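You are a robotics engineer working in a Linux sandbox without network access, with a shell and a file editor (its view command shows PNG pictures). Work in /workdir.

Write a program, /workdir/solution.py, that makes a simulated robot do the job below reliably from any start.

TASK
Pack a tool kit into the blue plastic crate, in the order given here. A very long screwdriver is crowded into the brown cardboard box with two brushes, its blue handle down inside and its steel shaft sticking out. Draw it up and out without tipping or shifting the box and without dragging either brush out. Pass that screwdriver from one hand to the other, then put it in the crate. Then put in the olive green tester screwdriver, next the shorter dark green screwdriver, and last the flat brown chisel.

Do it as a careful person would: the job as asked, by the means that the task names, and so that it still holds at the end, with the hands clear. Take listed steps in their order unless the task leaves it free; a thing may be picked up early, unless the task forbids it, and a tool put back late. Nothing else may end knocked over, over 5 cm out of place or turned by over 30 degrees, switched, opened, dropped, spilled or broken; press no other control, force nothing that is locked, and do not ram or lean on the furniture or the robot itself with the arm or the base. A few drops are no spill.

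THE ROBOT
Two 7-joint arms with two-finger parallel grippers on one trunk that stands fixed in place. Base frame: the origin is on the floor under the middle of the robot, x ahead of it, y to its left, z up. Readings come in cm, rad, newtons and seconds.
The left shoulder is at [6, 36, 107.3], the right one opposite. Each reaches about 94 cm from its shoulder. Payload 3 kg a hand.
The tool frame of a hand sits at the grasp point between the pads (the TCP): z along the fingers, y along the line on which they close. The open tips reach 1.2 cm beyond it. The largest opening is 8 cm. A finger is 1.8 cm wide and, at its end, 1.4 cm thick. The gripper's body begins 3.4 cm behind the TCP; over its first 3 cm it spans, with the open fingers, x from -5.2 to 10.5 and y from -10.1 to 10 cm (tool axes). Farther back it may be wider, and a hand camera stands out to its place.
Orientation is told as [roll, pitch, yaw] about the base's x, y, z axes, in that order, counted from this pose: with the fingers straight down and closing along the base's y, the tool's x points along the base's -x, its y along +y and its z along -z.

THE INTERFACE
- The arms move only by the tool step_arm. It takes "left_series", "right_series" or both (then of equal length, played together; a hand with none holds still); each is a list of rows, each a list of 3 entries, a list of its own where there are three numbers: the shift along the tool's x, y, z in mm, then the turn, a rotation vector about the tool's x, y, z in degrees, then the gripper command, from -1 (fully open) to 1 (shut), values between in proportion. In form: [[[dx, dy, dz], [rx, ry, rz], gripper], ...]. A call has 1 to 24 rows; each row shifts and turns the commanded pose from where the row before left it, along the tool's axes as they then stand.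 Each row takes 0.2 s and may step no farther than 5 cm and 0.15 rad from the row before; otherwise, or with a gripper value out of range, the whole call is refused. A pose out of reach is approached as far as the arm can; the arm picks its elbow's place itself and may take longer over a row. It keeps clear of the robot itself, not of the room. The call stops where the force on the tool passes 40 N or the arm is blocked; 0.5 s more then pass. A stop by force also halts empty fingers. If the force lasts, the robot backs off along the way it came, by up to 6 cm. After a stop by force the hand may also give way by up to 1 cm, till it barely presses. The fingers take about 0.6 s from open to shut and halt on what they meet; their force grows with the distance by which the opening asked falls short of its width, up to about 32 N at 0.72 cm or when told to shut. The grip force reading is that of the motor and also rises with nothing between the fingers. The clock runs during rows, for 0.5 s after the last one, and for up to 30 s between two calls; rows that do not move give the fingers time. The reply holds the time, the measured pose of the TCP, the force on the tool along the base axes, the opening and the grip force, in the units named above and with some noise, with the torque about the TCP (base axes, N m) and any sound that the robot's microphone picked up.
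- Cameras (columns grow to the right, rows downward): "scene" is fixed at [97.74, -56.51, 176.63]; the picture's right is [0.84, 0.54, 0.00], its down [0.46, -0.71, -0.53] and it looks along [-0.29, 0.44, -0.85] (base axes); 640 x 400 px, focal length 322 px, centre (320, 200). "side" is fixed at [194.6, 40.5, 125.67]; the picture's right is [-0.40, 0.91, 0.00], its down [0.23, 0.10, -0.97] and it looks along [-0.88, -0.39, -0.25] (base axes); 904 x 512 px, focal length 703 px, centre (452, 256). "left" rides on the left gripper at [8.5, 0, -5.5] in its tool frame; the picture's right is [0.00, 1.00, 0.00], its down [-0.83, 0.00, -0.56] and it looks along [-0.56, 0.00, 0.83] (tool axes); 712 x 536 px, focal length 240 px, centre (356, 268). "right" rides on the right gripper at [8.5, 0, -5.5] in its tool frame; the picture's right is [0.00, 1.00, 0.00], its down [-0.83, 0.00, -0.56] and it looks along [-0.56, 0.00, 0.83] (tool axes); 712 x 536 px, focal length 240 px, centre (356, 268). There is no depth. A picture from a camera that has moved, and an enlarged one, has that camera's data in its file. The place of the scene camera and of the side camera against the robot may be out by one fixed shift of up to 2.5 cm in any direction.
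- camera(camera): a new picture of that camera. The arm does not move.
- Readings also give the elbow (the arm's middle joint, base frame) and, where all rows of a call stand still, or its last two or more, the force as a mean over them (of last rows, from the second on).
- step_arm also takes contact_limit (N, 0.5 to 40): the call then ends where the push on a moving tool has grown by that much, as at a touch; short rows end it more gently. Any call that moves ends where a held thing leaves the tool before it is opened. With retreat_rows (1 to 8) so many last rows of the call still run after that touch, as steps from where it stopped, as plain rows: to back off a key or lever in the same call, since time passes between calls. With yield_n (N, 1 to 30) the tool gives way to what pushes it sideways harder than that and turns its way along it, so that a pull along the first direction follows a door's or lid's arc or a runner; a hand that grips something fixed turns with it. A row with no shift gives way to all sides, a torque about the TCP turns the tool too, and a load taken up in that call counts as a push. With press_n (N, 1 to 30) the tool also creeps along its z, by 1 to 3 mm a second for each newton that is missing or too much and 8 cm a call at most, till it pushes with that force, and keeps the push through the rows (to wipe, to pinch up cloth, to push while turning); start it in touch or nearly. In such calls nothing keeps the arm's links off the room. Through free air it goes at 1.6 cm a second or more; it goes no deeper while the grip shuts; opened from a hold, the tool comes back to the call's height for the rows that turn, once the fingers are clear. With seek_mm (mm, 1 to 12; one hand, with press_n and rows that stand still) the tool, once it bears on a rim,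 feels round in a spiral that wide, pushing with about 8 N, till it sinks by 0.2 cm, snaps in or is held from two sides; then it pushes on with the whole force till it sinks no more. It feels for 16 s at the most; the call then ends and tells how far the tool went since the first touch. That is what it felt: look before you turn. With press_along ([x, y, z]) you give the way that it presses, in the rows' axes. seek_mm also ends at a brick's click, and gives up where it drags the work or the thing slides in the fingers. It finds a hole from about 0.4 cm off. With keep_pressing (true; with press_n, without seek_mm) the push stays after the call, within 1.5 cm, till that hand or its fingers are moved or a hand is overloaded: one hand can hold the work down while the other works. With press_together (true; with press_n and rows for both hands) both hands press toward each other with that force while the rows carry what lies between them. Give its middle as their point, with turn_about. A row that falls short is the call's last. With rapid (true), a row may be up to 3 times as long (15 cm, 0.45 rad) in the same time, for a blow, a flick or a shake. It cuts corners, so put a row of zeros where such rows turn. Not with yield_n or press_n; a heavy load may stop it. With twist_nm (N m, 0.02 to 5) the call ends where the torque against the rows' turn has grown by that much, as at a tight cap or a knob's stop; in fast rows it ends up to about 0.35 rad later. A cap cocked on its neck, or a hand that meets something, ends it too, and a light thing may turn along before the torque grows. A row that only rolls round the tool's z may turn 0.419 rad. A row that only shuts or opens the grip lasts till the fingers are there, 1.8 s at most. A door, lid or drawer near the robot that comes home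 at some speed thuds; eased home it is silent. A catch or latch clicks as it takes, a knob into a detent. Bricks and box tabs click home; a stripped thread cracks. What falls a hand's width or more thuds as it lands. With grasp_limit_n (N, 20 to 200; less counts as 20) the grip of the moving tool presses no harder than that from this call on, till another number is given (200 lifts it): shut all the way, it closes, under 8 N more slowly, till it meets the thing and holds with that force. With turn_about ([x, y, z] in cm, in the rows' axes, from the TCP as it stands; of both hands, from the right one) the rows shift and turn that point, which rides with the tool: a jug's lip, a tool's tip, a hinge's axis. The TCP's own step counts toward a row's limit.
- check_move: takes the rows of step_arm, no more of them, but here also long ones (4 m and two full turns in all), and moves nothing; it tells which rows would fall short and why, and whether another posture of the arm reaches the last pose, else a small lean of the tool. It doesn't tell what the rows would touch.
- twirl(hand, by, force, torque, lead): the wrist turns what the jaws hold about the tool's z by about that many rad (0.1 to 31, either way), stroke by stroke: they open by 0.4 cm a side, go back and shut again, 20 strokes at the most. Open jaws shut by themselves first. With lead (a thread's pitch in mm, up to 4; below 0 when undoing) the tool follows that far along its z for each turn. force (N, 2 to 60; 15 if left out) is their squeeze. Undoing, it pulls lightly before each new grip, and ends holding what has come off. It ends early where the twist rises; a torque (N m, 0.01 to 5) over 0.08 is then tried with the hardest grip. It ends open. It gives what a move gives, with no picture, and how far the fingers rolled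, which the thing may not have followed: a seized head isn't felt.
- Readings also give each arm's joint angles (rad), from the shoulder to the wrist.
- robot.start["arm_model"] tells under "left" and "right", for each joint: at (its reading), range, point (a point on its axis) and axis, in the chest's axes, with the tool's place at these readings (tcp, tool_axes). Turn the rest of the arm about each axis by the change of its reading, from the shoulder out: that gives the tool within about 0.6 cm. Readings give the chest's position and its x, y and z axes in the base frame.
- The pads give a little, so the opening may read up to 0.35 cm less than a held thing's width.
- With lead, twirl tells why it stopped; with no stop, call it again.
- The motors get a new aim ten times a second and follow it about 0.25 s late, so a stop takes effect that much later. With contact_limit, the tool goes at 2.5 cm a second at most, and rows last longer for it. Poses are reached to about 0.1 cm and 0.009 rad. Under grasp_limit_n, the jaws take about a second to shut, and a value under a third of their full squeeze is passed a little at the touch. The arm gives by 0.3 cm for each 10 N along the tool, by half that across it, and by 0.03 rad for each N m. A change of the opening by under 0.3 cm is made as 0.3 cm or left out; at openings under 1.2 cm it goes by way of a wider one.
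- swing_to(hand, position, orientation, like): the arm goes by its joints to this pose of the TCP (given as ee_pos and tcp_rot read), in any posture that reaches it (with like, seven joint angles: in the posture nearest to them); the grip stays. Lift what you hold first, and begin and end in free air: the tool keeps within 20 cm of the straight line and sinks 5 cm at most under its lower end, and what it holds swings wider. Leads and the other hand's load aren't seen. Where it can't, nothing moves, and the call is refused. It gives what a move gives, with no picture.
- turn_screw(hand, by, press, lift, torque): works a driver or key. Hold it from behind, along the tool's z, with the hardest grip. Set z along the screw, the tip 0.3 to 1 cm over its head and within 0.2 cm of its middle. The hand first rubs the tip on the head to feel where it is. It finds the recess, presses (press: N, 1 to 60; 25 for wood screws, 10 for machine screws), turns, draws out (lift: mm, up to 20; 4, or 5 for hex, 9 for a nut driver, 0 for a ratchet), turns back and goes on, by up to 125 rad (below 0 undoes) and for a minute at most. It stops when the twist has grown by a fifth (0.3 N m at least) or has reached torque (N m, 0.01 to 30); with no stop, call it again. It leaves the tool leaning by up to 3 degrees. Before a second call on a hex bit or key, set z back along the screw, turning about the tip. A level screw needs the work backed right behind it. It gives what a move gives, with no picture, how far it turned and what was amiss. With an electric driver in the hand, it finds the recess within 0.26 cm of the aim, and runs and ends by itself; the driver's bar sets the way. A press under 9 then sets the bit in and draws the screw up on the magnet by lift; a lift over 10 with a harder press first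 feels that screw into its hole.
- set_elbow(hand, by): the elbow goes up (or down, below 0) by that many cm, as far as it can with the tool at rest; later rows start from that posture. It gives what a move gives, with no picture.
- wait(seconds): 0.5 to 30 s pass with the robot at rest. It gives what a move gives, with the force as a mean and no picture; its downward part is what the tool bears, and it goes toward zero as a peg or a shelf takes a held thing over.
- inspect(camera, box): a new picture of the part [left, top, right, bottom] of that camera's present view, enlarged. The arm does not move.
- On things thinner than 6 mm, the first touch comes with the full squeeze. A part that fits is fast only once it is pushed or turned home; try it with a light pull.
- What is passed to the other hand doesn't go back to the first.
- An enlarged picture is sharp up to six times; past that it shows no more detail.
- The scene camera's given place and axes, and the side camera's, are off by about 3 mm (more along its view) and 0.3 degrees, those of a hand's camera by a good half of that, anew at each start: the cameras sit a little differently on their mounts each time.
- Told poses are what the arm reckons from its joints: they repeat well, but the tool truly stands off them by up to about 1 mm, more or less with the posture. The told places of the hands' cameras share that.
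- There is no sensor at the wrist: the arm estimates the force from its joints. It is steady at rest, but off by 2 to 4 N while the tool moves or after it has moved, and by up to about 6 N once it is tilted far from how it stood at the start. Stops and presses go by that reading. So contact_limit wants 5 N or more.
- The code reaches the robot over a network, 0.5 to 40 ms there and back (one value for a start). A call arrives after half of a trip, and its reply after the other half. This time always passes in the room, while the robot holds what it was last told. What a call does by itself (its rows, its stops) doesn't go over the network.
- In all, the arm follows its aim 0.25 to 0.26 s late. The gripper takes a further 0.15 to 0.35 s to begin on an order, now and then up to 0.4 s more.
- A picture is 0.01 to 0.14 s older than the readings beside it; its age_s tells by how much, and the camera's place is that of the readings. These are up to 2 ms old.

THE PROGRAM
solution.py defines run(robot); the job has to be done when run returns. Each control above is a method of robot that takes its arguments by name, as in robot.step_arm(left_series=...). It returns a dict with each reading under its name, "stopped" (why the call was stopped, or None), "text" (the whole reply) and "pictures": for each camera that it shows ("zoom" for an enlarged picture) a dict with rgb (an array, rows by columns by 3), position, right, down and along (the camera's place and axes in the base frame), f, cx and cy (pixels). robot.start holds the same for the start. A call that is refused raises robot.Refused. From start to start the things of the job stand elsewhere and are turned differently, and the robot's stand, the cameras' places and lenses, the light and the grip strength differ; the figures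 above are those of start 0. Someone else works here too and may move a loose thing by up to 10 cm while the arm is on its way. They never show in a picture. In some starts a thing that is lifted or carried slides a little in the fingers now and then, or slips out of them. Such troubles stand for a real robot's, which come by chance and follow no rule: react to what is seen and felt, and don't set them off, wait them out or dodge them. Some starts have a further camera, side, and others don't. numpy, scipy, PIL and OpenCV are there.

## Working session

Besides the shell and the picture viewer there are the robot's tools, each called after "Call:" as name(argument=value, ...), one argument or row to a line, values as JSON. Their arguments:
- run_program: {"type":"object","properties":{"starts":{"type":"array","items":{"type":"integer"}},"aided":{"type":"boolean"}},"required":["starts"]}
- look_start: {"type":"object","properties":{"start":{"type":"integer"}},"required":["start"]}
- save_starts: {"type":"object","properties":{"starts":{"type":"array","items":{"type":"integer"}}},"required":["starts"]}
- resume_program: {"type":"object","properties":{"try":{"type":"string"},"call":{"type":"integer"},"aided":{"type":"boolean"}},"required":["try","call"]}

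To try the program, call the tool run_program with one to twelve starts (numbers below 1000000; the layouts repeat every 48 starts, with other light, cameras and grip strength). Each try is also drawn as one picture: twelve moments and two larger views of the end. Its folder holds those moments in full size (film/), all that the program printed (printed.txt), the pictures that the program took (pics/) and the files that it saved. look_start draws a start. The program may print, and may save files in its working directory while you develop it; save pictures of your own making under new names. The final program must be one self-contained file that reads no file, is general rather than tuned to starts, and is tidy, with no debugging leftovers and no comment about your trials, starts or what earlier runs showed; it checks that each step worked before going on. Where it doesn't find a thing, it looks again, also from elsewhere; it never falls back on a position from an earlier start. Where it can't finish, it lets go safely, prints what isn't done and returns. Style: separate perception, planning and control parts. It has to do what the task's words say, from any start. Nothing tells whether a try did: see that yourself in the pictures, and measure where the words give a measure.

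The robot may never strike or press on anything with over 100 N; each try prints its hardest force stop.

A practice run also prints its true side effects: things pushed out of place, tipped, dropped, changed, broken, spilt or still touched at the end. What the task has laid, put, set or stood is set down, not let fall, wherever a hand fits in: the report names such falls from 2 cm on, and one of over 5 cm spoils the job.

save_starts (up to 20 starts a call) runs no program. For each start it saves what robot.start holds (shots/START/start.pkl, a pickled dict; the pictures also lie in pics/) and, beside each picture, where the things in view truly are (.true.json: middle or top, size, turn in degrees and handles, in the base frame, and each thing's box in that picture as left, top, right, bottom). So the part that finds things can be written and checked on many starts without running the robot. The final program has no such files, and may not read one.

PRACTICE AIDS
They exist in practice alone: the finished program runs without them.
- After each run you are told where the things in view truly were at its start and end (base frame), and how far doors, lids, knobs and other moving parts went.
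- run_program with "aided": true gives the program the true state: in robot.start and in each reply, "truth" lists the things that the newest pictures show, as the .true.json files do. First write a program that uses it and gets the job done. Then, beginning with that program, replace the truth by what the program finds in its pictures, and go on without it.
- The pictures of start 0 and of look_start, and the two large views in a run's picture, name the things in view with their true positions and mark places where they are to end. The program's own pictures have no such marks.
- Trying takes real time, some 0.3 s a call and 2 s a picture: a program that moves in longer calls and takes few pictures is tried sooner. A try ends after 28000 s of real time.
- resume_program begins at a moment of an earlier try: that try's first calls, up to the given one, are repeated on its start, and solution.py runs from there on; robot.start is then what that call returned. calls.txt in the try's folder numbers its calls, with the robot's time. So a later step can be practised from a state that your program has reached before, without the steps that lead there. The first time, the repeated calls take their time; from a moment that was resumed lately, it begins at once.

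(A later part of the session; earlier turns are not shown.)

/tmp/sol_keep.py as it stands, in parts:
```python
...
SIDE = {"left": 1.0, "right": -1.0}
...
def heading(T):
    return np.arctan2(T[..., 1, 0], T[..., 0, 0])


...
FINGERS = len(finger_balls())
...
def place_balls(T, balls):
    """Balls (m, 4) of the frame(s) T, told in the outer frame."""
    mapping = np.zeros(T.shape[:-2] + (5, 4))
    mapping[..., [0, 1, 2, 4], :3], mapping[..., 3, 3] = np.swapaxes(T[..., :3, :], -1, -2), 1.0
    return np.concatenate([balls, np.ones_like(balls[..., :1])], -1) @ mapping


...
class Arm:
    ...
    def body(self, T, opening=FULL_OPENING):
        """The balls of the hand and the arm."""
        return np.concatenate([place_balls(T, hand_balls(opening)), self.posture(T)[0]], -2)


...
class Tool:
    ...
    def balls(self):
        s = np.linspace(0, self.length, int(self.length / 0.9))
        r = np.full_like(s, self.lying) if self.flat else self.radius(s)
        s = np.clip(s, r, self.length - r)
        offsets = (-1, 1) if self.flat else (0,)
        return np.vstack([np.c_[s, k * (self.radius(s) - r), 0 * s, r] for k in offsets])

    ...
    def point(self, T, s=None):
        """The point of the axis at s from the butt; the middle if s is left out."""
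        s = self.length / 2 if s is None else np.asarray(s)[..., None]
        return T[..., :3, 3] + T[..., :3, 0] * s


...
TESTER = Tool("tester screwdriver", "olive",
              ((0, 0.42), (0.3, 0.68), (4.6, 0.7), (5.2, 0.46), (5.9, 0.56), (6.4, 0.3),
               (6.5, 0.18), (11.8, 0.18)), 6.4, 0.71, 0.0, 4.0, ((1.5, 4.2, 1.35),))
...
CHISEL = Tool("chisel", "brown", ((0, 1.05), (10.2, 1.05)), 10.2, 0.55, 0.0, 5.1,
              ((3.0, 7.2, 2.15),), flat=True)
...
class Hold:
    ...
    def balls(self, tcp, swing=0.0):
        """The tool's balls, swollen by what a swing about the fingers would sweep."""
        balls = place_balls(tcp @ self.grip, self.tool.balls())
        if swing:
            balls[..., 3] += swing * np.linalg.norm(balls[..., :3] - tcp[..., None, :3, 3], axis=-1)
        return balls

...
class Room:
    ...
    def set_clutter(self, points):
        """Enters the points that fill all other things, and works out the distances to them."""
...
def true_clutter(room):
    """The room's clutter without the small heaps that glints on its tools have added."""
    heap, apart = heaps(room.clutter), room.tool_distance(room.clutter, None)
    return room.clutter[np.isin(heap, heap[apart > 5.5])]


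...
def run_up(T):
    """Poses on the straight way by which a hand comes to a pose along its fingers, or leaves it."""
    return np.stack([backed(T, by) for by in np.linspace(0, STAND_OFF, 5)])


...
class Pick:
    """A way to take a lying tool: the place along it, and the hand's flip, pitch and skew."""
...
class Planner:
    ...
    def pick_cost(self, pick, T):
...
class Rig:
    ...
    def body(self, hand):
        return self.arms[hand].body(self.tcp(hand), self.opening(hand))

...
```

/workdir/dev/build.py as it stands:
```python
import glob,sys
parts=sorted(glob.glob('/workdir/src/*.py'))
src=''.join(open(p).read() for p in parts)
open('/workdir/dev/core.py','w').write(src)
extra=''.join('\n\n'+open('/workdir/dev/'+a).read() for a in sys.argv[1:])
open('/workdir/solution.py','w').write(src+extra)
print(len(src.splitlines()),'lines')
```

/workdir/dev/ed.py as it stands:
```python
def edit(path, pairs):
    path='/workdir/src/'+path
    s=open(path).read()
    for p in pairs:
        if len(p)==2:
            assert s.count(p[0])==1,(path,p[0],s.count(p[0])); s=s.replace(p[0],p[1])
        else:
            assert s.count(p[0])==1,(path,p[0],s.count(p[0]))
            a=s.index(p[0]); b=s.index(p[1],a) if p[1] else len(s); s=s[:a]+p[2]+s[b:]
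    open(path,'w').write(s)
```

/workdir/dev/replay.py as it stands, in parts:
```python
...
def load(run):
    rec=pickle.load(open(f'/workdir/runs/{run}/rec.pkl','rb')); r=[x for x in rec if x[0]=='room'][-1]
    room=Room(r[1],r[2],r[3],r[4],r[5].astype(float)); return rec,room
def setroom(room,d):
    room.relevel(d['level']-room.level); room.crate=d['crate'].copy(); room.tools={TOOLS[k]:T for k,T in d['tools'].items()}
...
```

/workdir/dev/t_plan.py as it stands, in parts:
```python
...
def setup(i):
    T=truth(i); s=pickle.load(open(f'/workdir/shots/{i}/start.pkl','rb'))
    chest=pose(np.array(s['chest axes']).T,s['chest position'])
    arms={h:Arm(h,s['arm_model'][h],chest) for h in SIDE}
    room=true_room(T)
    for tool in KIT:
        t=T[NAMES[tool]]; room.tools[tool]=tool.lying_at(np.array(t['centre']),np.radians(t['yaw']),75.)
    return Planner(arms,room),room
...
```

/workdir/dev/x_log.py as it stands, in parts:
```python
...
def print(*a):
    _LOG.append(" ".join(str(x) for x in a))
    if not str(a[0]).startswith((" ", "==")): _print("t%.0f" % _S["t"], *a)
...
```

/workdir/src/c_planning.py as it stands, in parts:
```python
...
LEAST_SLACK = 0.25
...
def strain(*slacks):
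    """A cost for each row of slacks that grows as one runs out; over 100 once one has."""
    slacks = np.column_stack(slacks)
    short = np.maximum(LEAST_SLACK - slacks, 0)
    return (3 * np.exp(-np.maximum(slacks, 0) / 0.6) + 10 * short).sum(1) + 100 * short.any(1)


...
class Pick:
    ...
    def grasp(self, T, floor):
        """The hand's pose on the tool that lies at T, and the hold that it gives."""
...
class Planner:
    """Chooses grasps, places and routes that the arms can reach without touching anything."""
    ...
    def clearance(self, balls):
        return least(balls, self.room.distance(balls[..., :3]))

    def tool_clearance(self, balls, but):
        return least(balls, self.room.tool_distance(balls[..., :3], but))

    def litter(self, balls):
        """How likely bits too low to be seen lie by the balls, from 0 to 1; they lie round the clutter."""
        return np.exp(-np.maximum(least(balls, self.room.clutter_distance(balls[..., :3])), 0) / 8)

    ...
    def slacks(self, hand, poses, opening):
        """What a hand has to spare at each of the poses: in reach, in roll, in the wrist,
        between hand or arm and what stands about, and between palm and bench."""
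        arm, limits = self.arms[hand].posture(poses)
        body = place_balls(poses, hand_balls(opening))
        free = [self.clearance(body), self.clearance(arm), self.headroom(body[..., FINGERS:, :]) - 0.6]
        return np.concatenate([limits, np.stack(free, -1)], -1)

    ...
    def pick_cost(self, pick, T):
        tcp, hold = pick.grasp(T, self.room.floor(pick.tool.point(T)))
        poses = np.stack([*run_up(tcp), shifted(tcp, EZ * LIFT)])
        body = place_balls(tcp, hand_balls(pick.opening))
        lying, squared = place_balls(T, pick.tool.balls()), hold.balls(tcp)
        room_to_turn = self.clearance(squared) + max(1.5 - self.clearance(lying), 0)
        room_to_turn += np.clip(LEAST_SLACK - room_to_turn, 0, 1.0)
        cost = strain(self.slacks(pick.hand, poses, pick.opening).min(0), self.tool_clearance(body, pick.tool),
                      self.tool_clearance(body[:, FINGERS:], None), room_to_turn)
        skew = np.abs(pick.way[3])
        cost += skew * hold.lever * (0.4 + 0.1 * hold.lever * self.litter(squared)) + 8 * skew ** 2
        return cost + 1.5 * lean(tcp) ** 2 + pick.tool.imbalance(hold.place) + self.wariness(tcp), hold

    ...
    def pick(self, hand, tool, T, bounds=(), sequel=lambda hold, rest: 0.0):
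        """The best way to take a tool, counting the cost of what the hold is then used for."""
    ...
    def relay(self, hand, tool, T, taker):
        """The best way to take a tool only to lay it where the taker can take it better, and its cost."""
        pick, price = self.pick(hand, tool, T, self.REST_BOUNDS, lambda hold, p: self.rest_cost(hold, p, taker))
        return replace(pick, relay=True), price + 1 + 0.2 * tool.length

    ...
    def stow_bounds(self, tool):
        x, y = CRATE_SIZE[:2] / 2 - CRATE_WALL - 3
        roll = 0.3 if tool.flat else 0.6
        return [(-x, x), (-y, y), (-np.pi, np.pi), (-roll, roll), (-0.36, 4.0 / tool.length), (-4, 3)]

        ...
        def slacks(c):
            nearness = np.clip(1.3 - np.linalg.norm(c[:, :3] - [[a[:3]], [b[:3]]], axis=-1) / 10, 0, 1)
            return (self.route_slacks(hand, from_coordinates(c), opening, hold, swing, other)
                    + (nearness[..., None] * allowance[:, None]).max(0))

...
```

```bash
cd /workdir && cp /tmp/sol_keep.py solution.py
cat dev/fake.py; cat dev/t_n.py | head -40; grep -n "^    #" runs/045_start1048/log.txt | sed -n '95,112p' | cut -c1-180
```

```text
"""Kinematic stand-in for the robot; perception is stubbed with the truth. usage: fake.py [-v] [-t] layouts"""
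import sys,time,pickle,copy,traceback
sys.path.insert(0,'/workdir/dev')
import core
from t_plan import *
ARGS=sys.argv[1:]; V='-v' in ARGS; TROUBLE='-t' in ARGS
class Fake:
    class Refused(Exception): pass
    def __init__(s,i,seed):
        s.P,s.room=setup(i%48); s.start=pickle.load(open(f'/workdir/shots/{i%48}/start.pkl','rb')); s.rng=np.random.default_rng(seed)
        s.T={h:hand_pose(s.start[h+'_ee_pos']) for h in SIDE}; s.w={h:8. for h in SIDE}; s.T0=dict(s.T)
        s.held={}; s.falls={}; s.log=[]; s.worst={'hand':99,'arm':99,'load':99,'other':99,'reach':99}; s.n=0; s.t=0; s.moved=set(); s.last=0
    def note(s,*a):
        s.log.append(' '.join(map(str,a)))
        if V: print('   ',*a)
    def reply(s,stopped=None):
        r={'stopped':stopped,'pictures':{},'t':s.t}
        for h in SIDE:
            r[h+'_ee_pos']=s.T[h][:3,3].copy(); r[h+'_tcp_rot']=Rotation.from_matrix(s.T[h][:3,:3]@FINGERS_DOWN).as_euler('xyz'); r[h+'_gripper_width']=s.w[h]
            r[h+'_elbow']=s.P.arms[h].posture(s.T[h])[0][-4,:3]
        return r
    def pic(s,c):
        p=dict(s.start['pictures'][c])
        if c in SIDE:
            M=s.T[c]@inverse(s.T0[c]); p['position']=carry(M,np.array([p['position']],float))[0]
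            for k in ('right','down','along'): p[k]=M[:3,:3]@p[k]
        return p
    def camera(s,camera): return dict(s.reply(),pictures={camera:s.pic(camera)})
    def inspect(s,camera,box): return dict(s.reply(),pictures={'zoom':s.pic(camera)})
    def set_elbow(s,hand,by): return s.reply()
    def wait(s,seconds): return s.reply()
    def swing_to(s,hand,position,orientation,like=None):
        s.T[hand]=pose(Rotation.from_euler('xyz',orientation).as_matrix()@FINGERS_DOWN,position); return s.reply()
    def drop(s,h,why):
        hold=s.held.pop(h); tool=hold.tool
        if any(o.tool is tool for o in s.held.values()): return
        T=s.T[h]@hold.grip; mid=tool.point(T); fl=s.room.floor(mid)
        fall=tool.point(T,tool.balance)[2]-(fl+tool.lying-tool.slope*tool.balance); yaw=heading(T)
        for k in range(200):
            j=(fall>4)*(1+k/10); L=tool.lying_at(mid+s.rng.normal(0,j*1.2,3),yaw+s.rng.normal(0,0.3*j),0); L=tool.lying_at(tool.point(L),heading(L),s.room.floor(tool.point(L)))
            if not j or s.P.clearance(place_balls(L,tool.balls()))>0: break
        s.room.tools[tool]=L; s.falls[tool]=fall
        s.note(why,tool.name,h,'fall %.1f'%fall,'crate' if s.room.in_crate(tool.point(L)) else 'bench')
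    def close(s,h,want=0.):
        cands=[(t,T) for t,T in s.room.tools.items()]+[(o.tool,s.T[o.hand]@o.grip) for o in s.held.values() if o.hand!=h]
        for tool,T in cands:
            G=inverse(s.T[h])@T; a=-dot(G[:3,3],G[:3,0])[0]; p=tool.point(G,a)
            if 0<a<tool.length and abs(p[1])<s.w[h]/2 and np.hypot(p[0],p[2])<1.6 and want<tool.grip_near(a)[1]:
                d=unit(G[:3,0]*(1,0,1)); ax=np.cross(G[:3,0],d); R=spin(unit(ax),np.arcsin(np.linalg.norm(ax)))
                G=pose(R,p*(1,0,1))@shifted(G,-p)
                s.held[h]=Hold(h,tool,G); s.room.tools.pop(tool,None); s.w[h]=float(tool.grip_near(a)[1]); s.note('grasp',tool.name,h,'%.1f'%a); return
        s.w[h]=want
        if want==0: s.note('empty grasp')
    def shove(s,balls,way):
        for tool,L in list(s.room.tools.items()):
            for _ in range(60):
                d=tool.distance(L,balls[:,:3])-balls[:,3]; k=d.argmin()
                if d[k]>-0.02: break
                a=np.clip((balls[k,:3]-L[:3,3])@L[:3,0],0,tool.length); p=tool.point(L,a); n=unit((p-balls[k,:3])*(1,1,0)); c=tool.point(L,0.7*tool.balance)
                rho2=(tool.handle*0.45)**2; r=np.cross(EZ,p-c)[:2]; M=np.eye(2)+np.outer(r,r)/rho2; w=unit(way*(1,1,0))[:2]
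                f=np.linalg.solve(M,w); t=np.array([-n[1],n[0]]); fn,ft=f@n[:2],f@t
                if fn<=0 or abs(ft)>0.9*fn: f=n[:2]+0.9*np.sign(ft)*t*(fn>0)
                f=f*min(-d[k],0.05)/max((M@f)@n[:2],0.1*np.linalg.norm(M@f))
                L=pose(spin(EZ,f@r/rho2),c+np.r_[f,0])@shifted(L,-c)
                for _ in range(5):
                    b=place_balls(L,tool.balls()); dd=s.room.distance(b[:,:3])-b[:,3]+0.3; k=dd.argmin()
                    if dd[k]>0: break
                    n=unit(np.array([s.room.distance(b[k:k+1,:3]+e*0.1)[0]-s.room.distance(b[k:k+1,:3]-e*0.1)[0] for e in (EX,EY,0*EZ)])); c=tool.point(L,tool.balance)
                    m=np.cross(b[k,:3]-c,n)[2]; g=-dd[k]/(1+m*m/rho2); L=pose(spin(EZ,g*m/rho2),c+g*n)@shifted(L,-c)
                s.room.tools[tool]=L
                if not s.log or not s.log[-1].startswith('shove'): s.note('shove',tool.name)
    def step_arm(s,left_series=None,right_series=None,contact_limit=None):
        s.n+=1; series={h:r for h,r in (('left',left_series),('right',right_series)) if r}; s.t+=0.5
        for k in range(len(next(iter(series.values())))):
            s.t+=0.2
            for h,rows in series.items():
                assert len(rows)<=24; sh,tu,g=rows[k]; assert np.linalg.norm(sh)<=50 and np.linalg.norm(tu)<=8.59 and -1<=g<=1,(sh,tu,g)
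                T=s.T[h]@pose(spin(np.radians(tu)),np.array(sh)/10); want=(1-g)*4
                arm,lim=s.P.arms[h].posture(T); s.worst['reach']=min(s.worst['reach'],lim[0])
                low=T[2,3]-fingertip_depth(T[:3,:3],s.w[h])-s.room.floor(T[:3,3])
                if h in s.held: low=min(low,s.P.headroom(s.held[h].balls(T))+0.3)
                if low<-0.05 and T[2,3]<s.T[h][2,3]:
                    if not contact_limit: s.note('RAM')
                    return s.reply('contact')
                if lim[0]<-1 : s.note('out of reach'); continue
                s.T[h]=T
                if h in s.held and want>s.w[h]: s.drop(h,'release')
                if h not in s.held:
                    if want<s.w[h]-1e-6 and want<2.5: s.close(h,want)
                    else: s.w[h]=want
                body=place_balls(T,hand_balls(s.w[h]))
                if h not in s.held and s.w[h]>7.9: s.shove(body[:FINGERS],T[:3,:3]@np.array(sh))
                for key,v in (('hand',s.P.clearance(body)),('arm',s.P.clearance(arm)),('load',s.P.clearance(s.held[h].balls(T)) if h in s.held else 99),('other',separation(np.vstack([body,arm]),s.P.arms[OTHER[h]].body(s.T[OTHER[h]],s.w[OTHER[h]])))):
                    s.worst[key]=min(s.worst[key],v)
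                    if V and v<0.1: print('      tight',key,'%.1f'%v,h,coordinates(T).round(1),[f.name for f in traceback.extract_stack()[-7:-2]])
                if TROUBLE:
                    if h in s.held and len(s.held)==1 and np.linalg.norm(sh)>1 and s.rng.random()<0.003:
                        s.drop(h,'SLIP'); s.w[h]=0.; return s.reply('the held thing left the tool')
                    for tool,L in list(s.room.tools.items()):
                        if tool not in s.moved and h not in s.held and np.linalg.norm(tool.point(L,tool.balance)-T[:3,3])<7:
                            s.moved.add(tool)
                            if s.rng.random()<0.15 and not s.room.in_crate(tool.point(L)):
                                for _ in range(50):
                                    a=s.rng.uniform(0,6.28); M=shifted(L,s.rng.uniform(4,10)*np.array([np.cos(a),np.sin(a),0])); b=place_balls(M,tool.balls())
                                    if s.P.clearance(b)>0.5 and s.room.inland(b).min()>1 and s.P.tool_clearance(b,tool)>0.5: s.room.tools[tool]=M; s.note('MOVED',tool.name); break
        return s.reply()
def main(i):
    F=Fake(i,i)
    def room(self,shift):
        self.rig.glide({h:SURVEY[h] for h in SIDE}); r=copy.deepcopy(F.room); r.tools={}; return r
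    def sight(views,room,tool,centre,span):
        T=F.room.tools.get(tool)
        return [Sighting(T.copy(),0.7,0.7,1.)] if T is not None and (np.abs(tool.point(T)-centre)[:2]<span).all() else []
    core.Job.survey_from=room; core.sight_tool=sight
    core.sight_again=lambda v,room,tool,T: sight([v],room,tool,tool.point(T),17)
    def lying(view,mask,room,tool,T):
        L=F.room.tools.get(tool)
        there=L is not None and np.linalg.norm(tool.point(L)-tool.point(T))<1.5
        return Sighting(L.copy() if there else T,0.7*there,0.7*there,1.)
    core.fit_lying=lying
    core.sight_held=lambda v,hold,tcp: Sighting(tcp@F.held[hold.hand].grip if hold.hand in F.held else tcp,0.7,0.7,1.)
    core.seek_crate=lambda v,T,*a,**k:(T.copy(),0.8); core.follow_crate=lambda *a:None
    out=[]; core.print=lambda *a:(out.append(' '.join(map(str,a))),V and print(*a))
    t0=time.time()
    try: core.run(F)
    except Exception: out.append('CRASH '+traceback.format_exc()[-600:])
    ok=[t in F.room.tools and F.room.in_crate(t.point(F.room.tools[t])) for t in KIT]
    print('%3d'%i,'ok  ' if all(ok) and max(F.falls.values())<5 else 'FAIL','falls',' '.join('%.1f'%F.falls.get(t,99) for t in KIT),' '.join('%s %.1f'%kv for kv in F.worst.items()),'shoves',sum(l.startswith('shove') for l in F.log),'grasps',sum(l.startswith('grasp') for l in F.log),'t%.0f cpu%.0f'%(F.t,time.time()-t0),
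          *['\n      '+l for l in dict.fromkeys(out) if 'is in the crate' not in l and not (TROUBLE and ('left the tool' in l or 'lost what' in l or 'closed to 0' in l))],*['\n      '+l for l in dict.fromkeys(F.log) if l[:3] in('RAM','out') or (l[:4]=='SLIP' and 'crate' in l)],flush=True)
if __name__=='__main__':
    for a in ARGS:
        if a[0]!='-':
            for i in (range(*map(int,a.split(':'))) if ':' in a else [int(a)]): main(i)
import sys,time; from replay import *
from t_plan import setup,desc
np.set_printoptions(precision=2,suppress=True,linewidth=200)
for st in sys.argv[1:]:
    t0=time.time(); rec,room=load('036_start'+st); P0,room0=setup(int(st)%48); tool=TESTER if st in('40','42') else LONG
    room.tools={t:t.lying_at(t.point(T),heading(T),room.level) for t,T in room0.tools.items()}
    room.set_clutter(true_clutter(room))
    if tool is TESTER: del room.tools[LONG]
    P=Planner(P0.arms,room); T=room.tools[tool]
    for k in range(3):
        t0=time.time()
        try: n=P.nudge(SIDE,tool,T)
        except Setback as e: print(st,e); break
        start,point,push=n.stroke(T,room.level); X=tool.pushed(T,point,push-NUDGE_GAP*unit(push))
        c=P.nudge_cost(replace(n,way=n.way[:,None]),T)[0]
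        sw=P.sweep(place_balls(T,tool.balls()),place_balls(X,tool.balls()))
        room.tools[tool]=X; pr=[]
        for h in SIDE:
            try: p,price=P.relay(h,tool,X,'right' if tool is LONG else 'left'); pr.append('%s s%.0f skew%.2f %.1f'%(h,p.way[0],p.way[3],price))
            except Setback: pass
        print(st,n.hand,n.way,'cost %.1f sweep %.1f'%(c,sw),'tip',tool.point(T,tool.length)[:2],'->',tool.point(X,tool.length)[:2],'turn %.0f'%np.degrees(wrap(heading(X)-heading(T))),pr,"%.0fs"%(time.time()-t0),flush=True)
        T=X
        if any(float(p.split()[-1])<16 for p in pr): break
151:    #90 t305 r 17r c [51.29, 24.63, 78.51] [-0.2  -0.39 -0.21] w 8.0 F [0.4, 0.2, 1.7]  
152:    #91 t308 r 24r c [51.28, 24.65, 77.52] [-0.2  -0.39 -0.21] w 8.0 F [0.0, -1.6, 3.0] stopped in row 13 (right hand): the force on the tool changed by as much as was asked; t
153:    #92 t308 r 2r [51.26, 24.65, 77.6] [-0.2  -0.39 -0.21] w 8.0 F [-0.5, -1.0, 1.9]  
154:    #93 camera {'camera': 'right'}
157:    #94 t310 r 7r c [48.05, 25.04, 77.67] [-0.2  -0.39 -0.21] w 8.0 F [0.9, -1.1, 1.5]  
158:    #95 t316 r 23r c [44.43, 28.06, 87.72] [-0.2  -0.39 -0.21] w 8.0 F [1.2, -1.0, -0.5]  
162:    #96 t320 r 16r [54.02, 21.41, 103.52] [ 0.    0.51 -0.7 ] w 8.0 F [1.0, 1.3, 0.1]  
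163:    #97 t321 r 1r [54.03, 21.41, 103.51] [ 0.    0.51 -0.7 ] w 8.0 F [0.9, 1.5, 0.0]  
164:    #98 inspect {'camera': 'right', 'box': [69, 32, 645, 466]}
168:    #99 t340 r 16r [49.15, 23.2, 86.55] [ 0.   -0.45 -0.29] w 6.2 F [0.0, -1.4, 1.4]  
169:    #100 camera {'camera': 'right'}
171:    #101 t341 r 2r [49.91, 22.88, 84.82] [ 0.   -0.45 -0.28] w 6.2 F [0.6, -0.9, 2.4]  
172:    #102 t345 r 17r c [53.68, 21.85, 77.47] [ 0.   -0.45 -0.28] w 6.2 F [-0.7, -1.5, 2.3]  
173:    #103 t348 r 24r c [53.73, 21.85, 76.55] [ 0.   -0.45 -0.28] w 6.2 F [-0.4, -0.4, 2.5] stopped in row 14 (right hand): the force on the tool changed by as much as was asked;
174:    #104 t349 r 2r [53.74, 21.83, 76.65] [-0.   -0.45 -0.28] w 6.2 F [-0.6, -0.3, 2.1]  
175:    #105 camera {'camera': 'right'}
177:    #106 t350 r 1r [53.75, 21.83, 76.63] [-0.   -0.45 -0.28] w 1.24 F [-0.8, -0.8, 1.6]  
178:    #107 t351 r 1r [53.74, 21.83, 76.64] [-0.   -0.45 -0.28] w 1.24 F [-0.8, -0.7, 1.6]  
```

```bash
cd /workdir && cat > /tmp/e2.py <<'EOF'
from ed import edit
edit('c_planning.py', [
("""        lying, squared = place_balls(T, pick.tool.balls()), hold.balls(tcp)
        room_to_turn = self.clearance(squared) + max(1.5 - self.clearance(lying), 0)
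        room_to_turn += np.clip(LEAST_SLACK - room_to_turn, 0, 1.0)
        cost = strain(self.slacks(pick.hand, poses, pick.opening).min(0), self.tool_clearance(body, pick.tool),
                      self.tool_clearance(body[:, FINGERS:], None), room_to_turn)
        skew = np.abs(pick.way[3])
        cost += skew * hold.lever * (0.4 + 0.1 * hold.lever * self.litter(squared)) + 8 * skew ** 2
""",
"""        lying, squared = place_balls(T, pick.tool.balls()), hold.balls(tcp)
        crowding = np.maximum(min(self.clearance(lying), 1.5) - self.clearance(squared), 0)
        cost = strain(self.slacks(pick.hand, poses, pick.opening).min(0), self.tool_clearance(body, pick.tool),
                      self.tool_clearance(body[:, FINGERS:], None), 10 * (2.2 - crowding))
        skew = np.abs(pick.way[3])
        cost += skew * hold.lever * (0.4 + 0.1 * hold.lever * self.litter(squared)) + 8 * skew ** 2 + 3 * crowding ** 2
"""),
])
EOF
cp src/c_planning.py /tmp/c_planning_before.py; dev/py /tmp/e2.py && python3 dev/build.py x_log.py && cat dev/t_plan.py | head -30 && cat > dev/t_press.py <<'EOF'
import sys,time; from replay import *
from t_plan import setup,desc
for run,tool,k in (('045_start1045',CHISEL,-1),('045_start1048',TESTER,3)):
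    rec,room=load(run); P0,_=setup(int(run[-4:])%48)
    r=[x for x in rec if x[0]=='again' and x[3]==tool.name]
    r=r[0] if k<0 else r[k]
    setroom(room,r[2]); T=r[4]; room.tools[tool]=T; room.set_clutter(true_clutter(room))
    P=Planner(P0.arms,room)
    def show(tag,p,price):
        tcp,hold=p.grasp(T,room.level)
        print(run,tag,p.hand,p.way,'price %.1f'%price,'lying %.1f squared %.1f'%(P.clearance(place_balls(T,tool.balls())),P.clearance(hold.balls(tcp))))
    try: show('pick',*P.pick('left',tool,T,P.stow_bounds(tool),P.stow_cost))
    except Setback as e: print(e)
    for h in SIDE:
        try: show('relay',*P.relay(h,tool,T,'left'))
        except Setback as e: print(e)
EOF
dev/py dev/t_press.py
```

```text
2425 lines
import sys,time,pickle
sys.path.insert(0,'/workdir/dev')
from core import *
from tab import truth
from t_perc import true_room,NAMES
np.set_printoptions(precision=2,suppress=True,linewidth=200)
def setup(i):
    T=truth(i); s=pickle.load(open(f'/workdir/shots/{i}/start.pkl','rb'))
    chest=pose(np.array(s['chest axes']).T,s['chest position'])
    arms={h:Arm(h,s['arm_model'][h],chest) for h in SIDE}
    room=true_room(T)
    for tool in KIT:
        t=T[NAMES[tool]]; room.tools[tool]=tool.lying_at(np.array(t['centre']),np.radians(t['yaw']),75.)
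    return Planner(arms,room),room
def desc(P,hold,b):
    poses=np.stack([shifted(b.tcp,EZ*b.rise*k) for k in (0,.33,.67,1)])
    sl=P.slacks(hold.hand,poses,hold.width+RELEASE_GAP).min(0)
    T=b.tcp@hold.grip; t=hold.tool
    fall=t.point(T,t.balance)[2]-(76.2+t.lying-t.slope*t.balance)
    balls=hold.balls(b.tcp)
    return 'lean %2.0f fall %.1f reach %.1f hand %.1f arm %.1f load %.1f tools %.1f'%(np.degrees(lean(b.tcp)),fall,sl[0]/2,sl[3],sl[4],P.clearance(balls),min(9,P.tool_clearance(np.vstack([balls,place_balls(b.tcp,hand_balls(hold.width+RELEASE_GAP))]),t)))
def lay(room,hold,b):
    T=b.tcp@hold.grip; room.tools[hold.tool]=hold.tool.lying_at(hold.tool.point(T),heading(T),room.floor(hold.tool.point(T)))
if __name__=='__main__':
  for i in map(int,sys.argv[1:]):
    P,room=setup(i); t0=time.time()
    try:
        grips=P.stowing_grips('left',LONG); t1=time.time()
        pick,price=P.pick('right',LONG,room.tools[LONG],P.MEETING_BOUNDS,lambda h,p:P.meeting_cost(h,grips,p)); t2=time.time()
        tcp,hold=pick.grasp(room.tools[LONG],75.)
045_start1045 pick left [ 3.41 -0.21 -0.39 -0.32] price 12.9 lying 1.5 squared 0.1
045_start1045 relay left [ 3.   -0.71 -0.37 -0.29] price 14.9 lying 1.5 squared 0.1
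045_start1045 relay right [ 4.55 -0.23 -0.25 -0.48] price 21.4 lying 1.5 squared -0.3
there is no clear way to take the tester screwdriver
there is no clear way to take the tester screwdriver
there is no clear way to take the tester screwdriver
```

```bash
cd /workdir && cat >> dev/t_press.py <<'EOF'
    print(tool.point(T),np.degrees(heading(T)))
    if tool is TESTER:
        for way in ([4.11,0.37,0.45,0.76],[4.2,0.37,0.45,0.6],[4.2,0.37,0.55,0.6]):
            p=Pick('right',tool,np.array(way)); show('old',p,P.pick_cost(replace(p,way=p.way[:,None]),T)[0][0])
            tcp,hold=p.grasp(T,room.level); print(P.slacks('right',np.stack([*run_up(tcp)]),p.opening).min(0))
        print(room.crate[:2,3],np.degrees(heading(room.crate)))
EOF
dev/py dev/t_press.py | tail -9; grep -n "room" runs/045_start1048/log.txt; grep -i "crate" runs/045_start1048/printed.txt | head -3 | cut -c1-300
```

```text
there is no clear way to take the tester screwdriver
[52.77 23.38 75.79] 120.24533306532992
045_start1048 old right [4.11 0.37 0.45 0.76] price 19.4 lying 0.8 squared -0.9
[7.09 2.49 2.83 0.29 7.32 0.41]
045_start1048 old right [4.2  0.37 0.45 0.6 ] price 129.4 lying 0.8 squared -0.7
[ 7.61  1.37  3.69 -1.    6.86  0.41]
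045_start1048 old right [4.2  0.37 0.55 0.6 ] price 136.7 lying 0.8 squared -0.7
[ 7.62  0.42  3.26 -0.6   8.25 -0.61]
[76.7  28.05] 0.17783446871783423
26:  room level 74.79 crate [76.7  28.05] 0.2 box (array([86.8 ,  4.36]), 2) 24954 9s
t138 The long screwdriver is in the crate.
t432 The tester screwdriver is in the crate.
t482 The short screwdriver is in the crate.
```

```bash
cd /workdir && (OMP_NUM_THREADS=1 dev/py dev/fake.py 40 42 6 22 37 18 20 26 36 0:6 7:18 > /tmp/fakeA.txt 2>&1 &) ; (OMP_NUM_THREADS=1 dev/py dev/fake.py 19 21 23:26 27:36 38 39 41 43:48 > /tmp/fakeB.txt 2>&1 &) ; sleep 570; cat /tmp/fakeA.txt /tmp/fakeB.txt
```

```text
 40 ok   falls 0.3 0.2 0.3 0.0 hand 0.3 arm 3.1 load 0.3 other 1.9 reach 2.0 shoves 1 grasps 6 t328 cpu130
 42 ok   falls 0.2 0.2 0.2 0.2 hand 0.4 arm 2.6 load 1.7 other 2.6 reach 2.9 shoves 1 grasps 5 t231 cpu57
  6 ok   falls 0.2 0.1 -0.0 0.3 hand 0.9 arm 2.9 load 1.4 other 3.1 reach 1.4 shoves 0 grasps 6 t252 cpu25
 22 ok   falls 0.3 -0.1 0.2 0.4 hand 1.1 arm 2.3 load 1.9 other 2.3 reach 2.4 shoves 0 grasps 5 t218 cpu16
 37 ok   falls 0.3 0.0 0.2 0.3 hand 0.3 arm 1.8 load 0.3 other 3.1 reach 2.1 shoves 1 grasps 6 t258 cpu61
 18 ok   falls 0.0 0.5 0.3 1.3 hand 0.9 arm 1.5 load -0.0 other 4.6 reach 2.1 shoves 0 grasps 5 t209 cpu17
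 20 ok   falls 0.3 0.3 0.1 0.0 hand 2.0 arm 3.4 load 2.0 other 3.3 reach 1.8 shoves 0 grasps 5 t222 cpu17
 26 ok   falls 0.6 0.1 0.1 0.6 hand 1.5 arm 2.6 load 0.7 other 2.7 reach 3.4 shoves 0 grasps 6 t240 cpu21
 36 ok   falls 0.2 0.2 0.2 0.2 hand 1.1 arm 3.2 load 0.7 other 5.5 reach 1.1 shoves 1 grasps 5 t250 cpu57
  0 ok   falls 0.6 0.4 1.0 1.0 hand 1.9 arm 1.0 load 1.9 other 1.5 reach 1.1 shoves 0 grasps 6 t255 cpu36
  1 ok   falls 0.2 0.1 0.1 0.1 hand 2.1 arm 2.8 load 2.0 other 2.7 reach 1.3 shoves 0 grasps 5 t208 cpu37
  2 ok   falls 0.4 1.1 0.5 1.0 hand 0.5 arm 0.6 load 1.4 other 3.0 reach 1.1 shoves 0 grasps 6 t232 cpu30
  3 ok   falls 0.9 1.7 1.6 2.2 hand 0.3 arm 0.4 load 0.9 other 3.7 reach 1.0 shoves 0 grasps 7 t273 cpu57
 19 ok   falls 0.4 0.3 0.0 0.0 hand 2.3 arm 2.1 load 1.9 other 4.1 reach 3.1 shoves 0 grasps 5 t204 cpu15
 21 ok   falls 0.5 0.5 1.5 0.9 hand 0.5 arm 0.9 load 0.7 other 2.2 reach 1.4 shoves 0 grasps 5 t229 cpu24
 23 ok   falls 0.3 0.2 0.3 0.2 hand 2.4 arm 2.7 load 1.9 other 2.3 reach 2.6 shoves 0 grasps 5 t209 cpu13
 24 ok   falls 0.2 0.0 0.4 0.2 hand 1.5 arm 2.7 load 1.4 other 2.4 reach 1.8 shoves 0 grasps 6 t240 cpu18
 25 ok   falls 0.3 0.3 0.1 0.0 hand 2.1 arm 2.7 load 2.3 other 4.1 reach 2.5 shoves 0 grasps 6 t245 cpu23
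 27 ok   falls 2.1 1.3 1.4 1.5 hand 0.9 arm 0.3 load 1.0 other 9.1 reach 1.1 shoves 0 grasps 6 t255 cpu30
 28 ok   falls 1.6 0.6 0.8 1.2 hand 0.9 arm 0.6 load 1.7 other 3.5 reach 0.7 shoves 0 grasps 5 t219 cpu20
 29 ok   falls 0.6 0.1 0.5 0.5 hand 1.3 arm 2.4 load 1.4 other 3.4 reach 1.9 shoves 0 grasps 5 t201 cpu17
 30 ok   falls 0.3 0.0 0.2 0.4 hand 1.2 arm 1.9 load 1.4 other 5.8 reach 3.3 shoves 0 grasps 5 t208 cpu15
 31 ok   falls 2.1 1.0 1.5 1.3 hand 0.3 arm 0.3 load 0.8 other 3.1 reach 0.4 shoves 0 grasps 6 t257 cpu26
 32 ok   falls 0.2 0.2 0.4 0.8 hand 1.0 arm 2.9 load 0.3 other 4.8 reach 2.7 shoves 0 grasps 6 t233 cpu43 
      Setback: there is no clear route for the right hand.
 33 ok   falls 1.4 1.7 1.5 1.5 hand 0.8 arm 1.3 load 1.0 other 3.1 reach 1.1 shoves 0 grasps 5 t212 cpu25
 34 ok   falls 0.4 0.3 0.3 0.4 hand 1.9 arm 3.2 load 2.3 other 5.6 reach 3.3 shoves 0 grasps 6 t244 cpu40 
      Setback: there is no clear route for the right hand.
 35 ok   falls 0.3 0.5 0.2 0.6 hand 0.6 arm 2.7 load 1.5 other 3.6 reach 1.0 shoves 0 grasps 6 t265 cpu25
 38 ok   falls 0.0 -0.0 0.4 0.2 hand 1.1 arm 2.2 load 1.3 other 3.7 reach 1.1 shoves 0 grasps 6 t287 cpu23
 39 ok   falls -0.1 0.2 0.6 0.7 hand 1.2 arm 1.6 load 1.3 other 3.0 reach 1.4 shoves 0 grasps 5 t242 cpu16
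 41 ok   falls 0.5 0.1 -0.0 0.1 hand 2.1 arm 1.7 load 1.8 other 3.1 reach 2.3 shoves 0 grasps 5 t220 cpu18
```

```bash
cd /workdir && sleep 330; tail -n +14 /tmp/fakeA.txt; tail -n +20 /tmp/fakeB.txt; OMP_NUM_THREADS=1 dev/py dev/fake.py -v 32 | cut -c1-160 | head -30
```

```text
  4 ok   falls 0.3 0.4 0.4 0.7 hand 1.8 arm 1.7 load 1.8 other 3.1 reach 2.0 shoves 0 grasps 5 t213 cpu31
  5 ok   falls 1.3 0.2 1.5 1.8 hand 0.8 arm 0.9 load 1.2 other 2.5 reach 1.1 shoves 0 grasps 6 t244 cpu48
  7 ok   falls 0.6 0.6 0.5 1.1 hand 1.4 arm 1.5 load 1.6 other 3.9 reach 2.0 shoves 0 grasps 5 t216 cpu24
  8 ok   falls 0.2 0.2 0.2 0.1 hand 1.4 arm 2.4 load 1.6 other 4.5 reach 1.3 shoves 0 grasps 6 t273 cpu37
  9 ok   falls 0.1 0.3 0.3 0.4 hand 2.3 arm 1.9 load 1.9 other 2.5 reach 0.9 shoves 0 grasps 5 t210 cpu23
 10 ok   falls 0.6 0.0 0.4 0.6 hand 0.9 arm 3.2 load 1.1 other 4.4 reach 3.2 shoves 0 grasps 5 t206 cpu26
 11 ok   falls 0.0 0.2 0.3 0.2 hand 1.3 arm 3.1 load 1.3 other 2.9 reach 1.7 shoves 0 grasps 5 t203 cpu21
 12 ok   falls 0.3 0.3 0.2 0.5 hand 1.7 arm 2.8 load 1.9 other 3.4 reach 1.7 shoves 0 grasps 7 t273 cpu47
 13 ok   falls 0.2 0.1 0.2 0.1 hand 1.4 arm 2.0 load 1.5 other 4.5 reach 0.7 shoves 0 grasps 5 t226 cpu32
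 14 ok   falls 0.3 0.3 0.2 0.7 hand 1.7 arm 2.2 load 2.1 other 3.2 reach 2.8 shoves 0 grasps 6 t257 cpu28
 43 ok   falls 0.3 0.1 -0.0 0.1 hand 1.2 arm 2.3 load -0.1 other 4.1 reach 2.3 shoves 1 grasps 6 t343 cpu247
 44 ok   falls 1.4 0.6 1.3 1.7 hand 0.6 arm 0.6 load 1.1 other 2.6 reach 1.3 shoves 0 grasps 5 t209 cpu45
 45 ok   falls 0.5 0.1 0.3 0.0 hand 0.8 arm 2.9 load 1.4 other 4.7 reach 1.1 shoves 0 grasps 5 t234 cpu30
 46 ok   falls 0.4 0.3 0.3 1.0 hand 1.7 arm 2.6 load 2.3 other 2.4 reach 2.8 shoves 0 grasps 5 t214 cpu27
 47 ok   falls 0.5 0.2 -0.1 0.1 hand 1.2 arm 2.5 load 1.9 other 4.2 reach 2.2 shoves 0 grasps 6 t233 cpu29
    grasp long screwdriver right 16.8
    release long screwdriver right fall 0.0 bench
    grasp long screwdriver right 3.9
Setback: there is no clear route for the right hand.
    grasp long screwdriver left 15.2
    release long screwdriver left fall 0.2 crate
The long screwdriver is in the crate.
    grasp tester screwdriver left 4.2
    release tester screwdriver left fall 0.2 crate
The tester screwdriver is in the crate.
    grasp short screwdriver left 3.6
    release short screwdriver left fall 0.4 crate
The short screwdriver is in the crate.
    grasp chisel left 6.7
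    release chisel left fall 0.8 crate
The chisel is in the crate.
 32 ok   falls 0.2 0.2 0.4 0.8 hand 1.0 arm 2.9 load 0.3 other 4.8 reach 2.7 shoves 0 grasps 6 t233 cpu59 
      Setback: there is no clear route for the right hand.
```

```bash
cd /workdir && sleep 60; tail -3 /tmp/fakeA.txt; pgrep -f fake.py; python3 dev/build.py x_log.py
```

```text
 15 ok   falls 0.3 0.3 0.3 0.8 hand 1.0 arm 2.5 load 1.3 other 4.4 reach 2.4 shoves 0 grasps 6 t239 cpu28
 16 ok   falls 0.3 0.3 -0.1 0.0 hand 2.3 arm 1.9 load 1.7 other 2.9 reach 1.0 shoves 0 grasps 6 t248 cpu42
 17 ok   falls 0.4 0.2 0.9 1.3 hand 1.3 arm 1.7 load 1.9 other 3.7 reach 2.3 shoves 0 grasps 6 t236 cpu29
2425 lines
```

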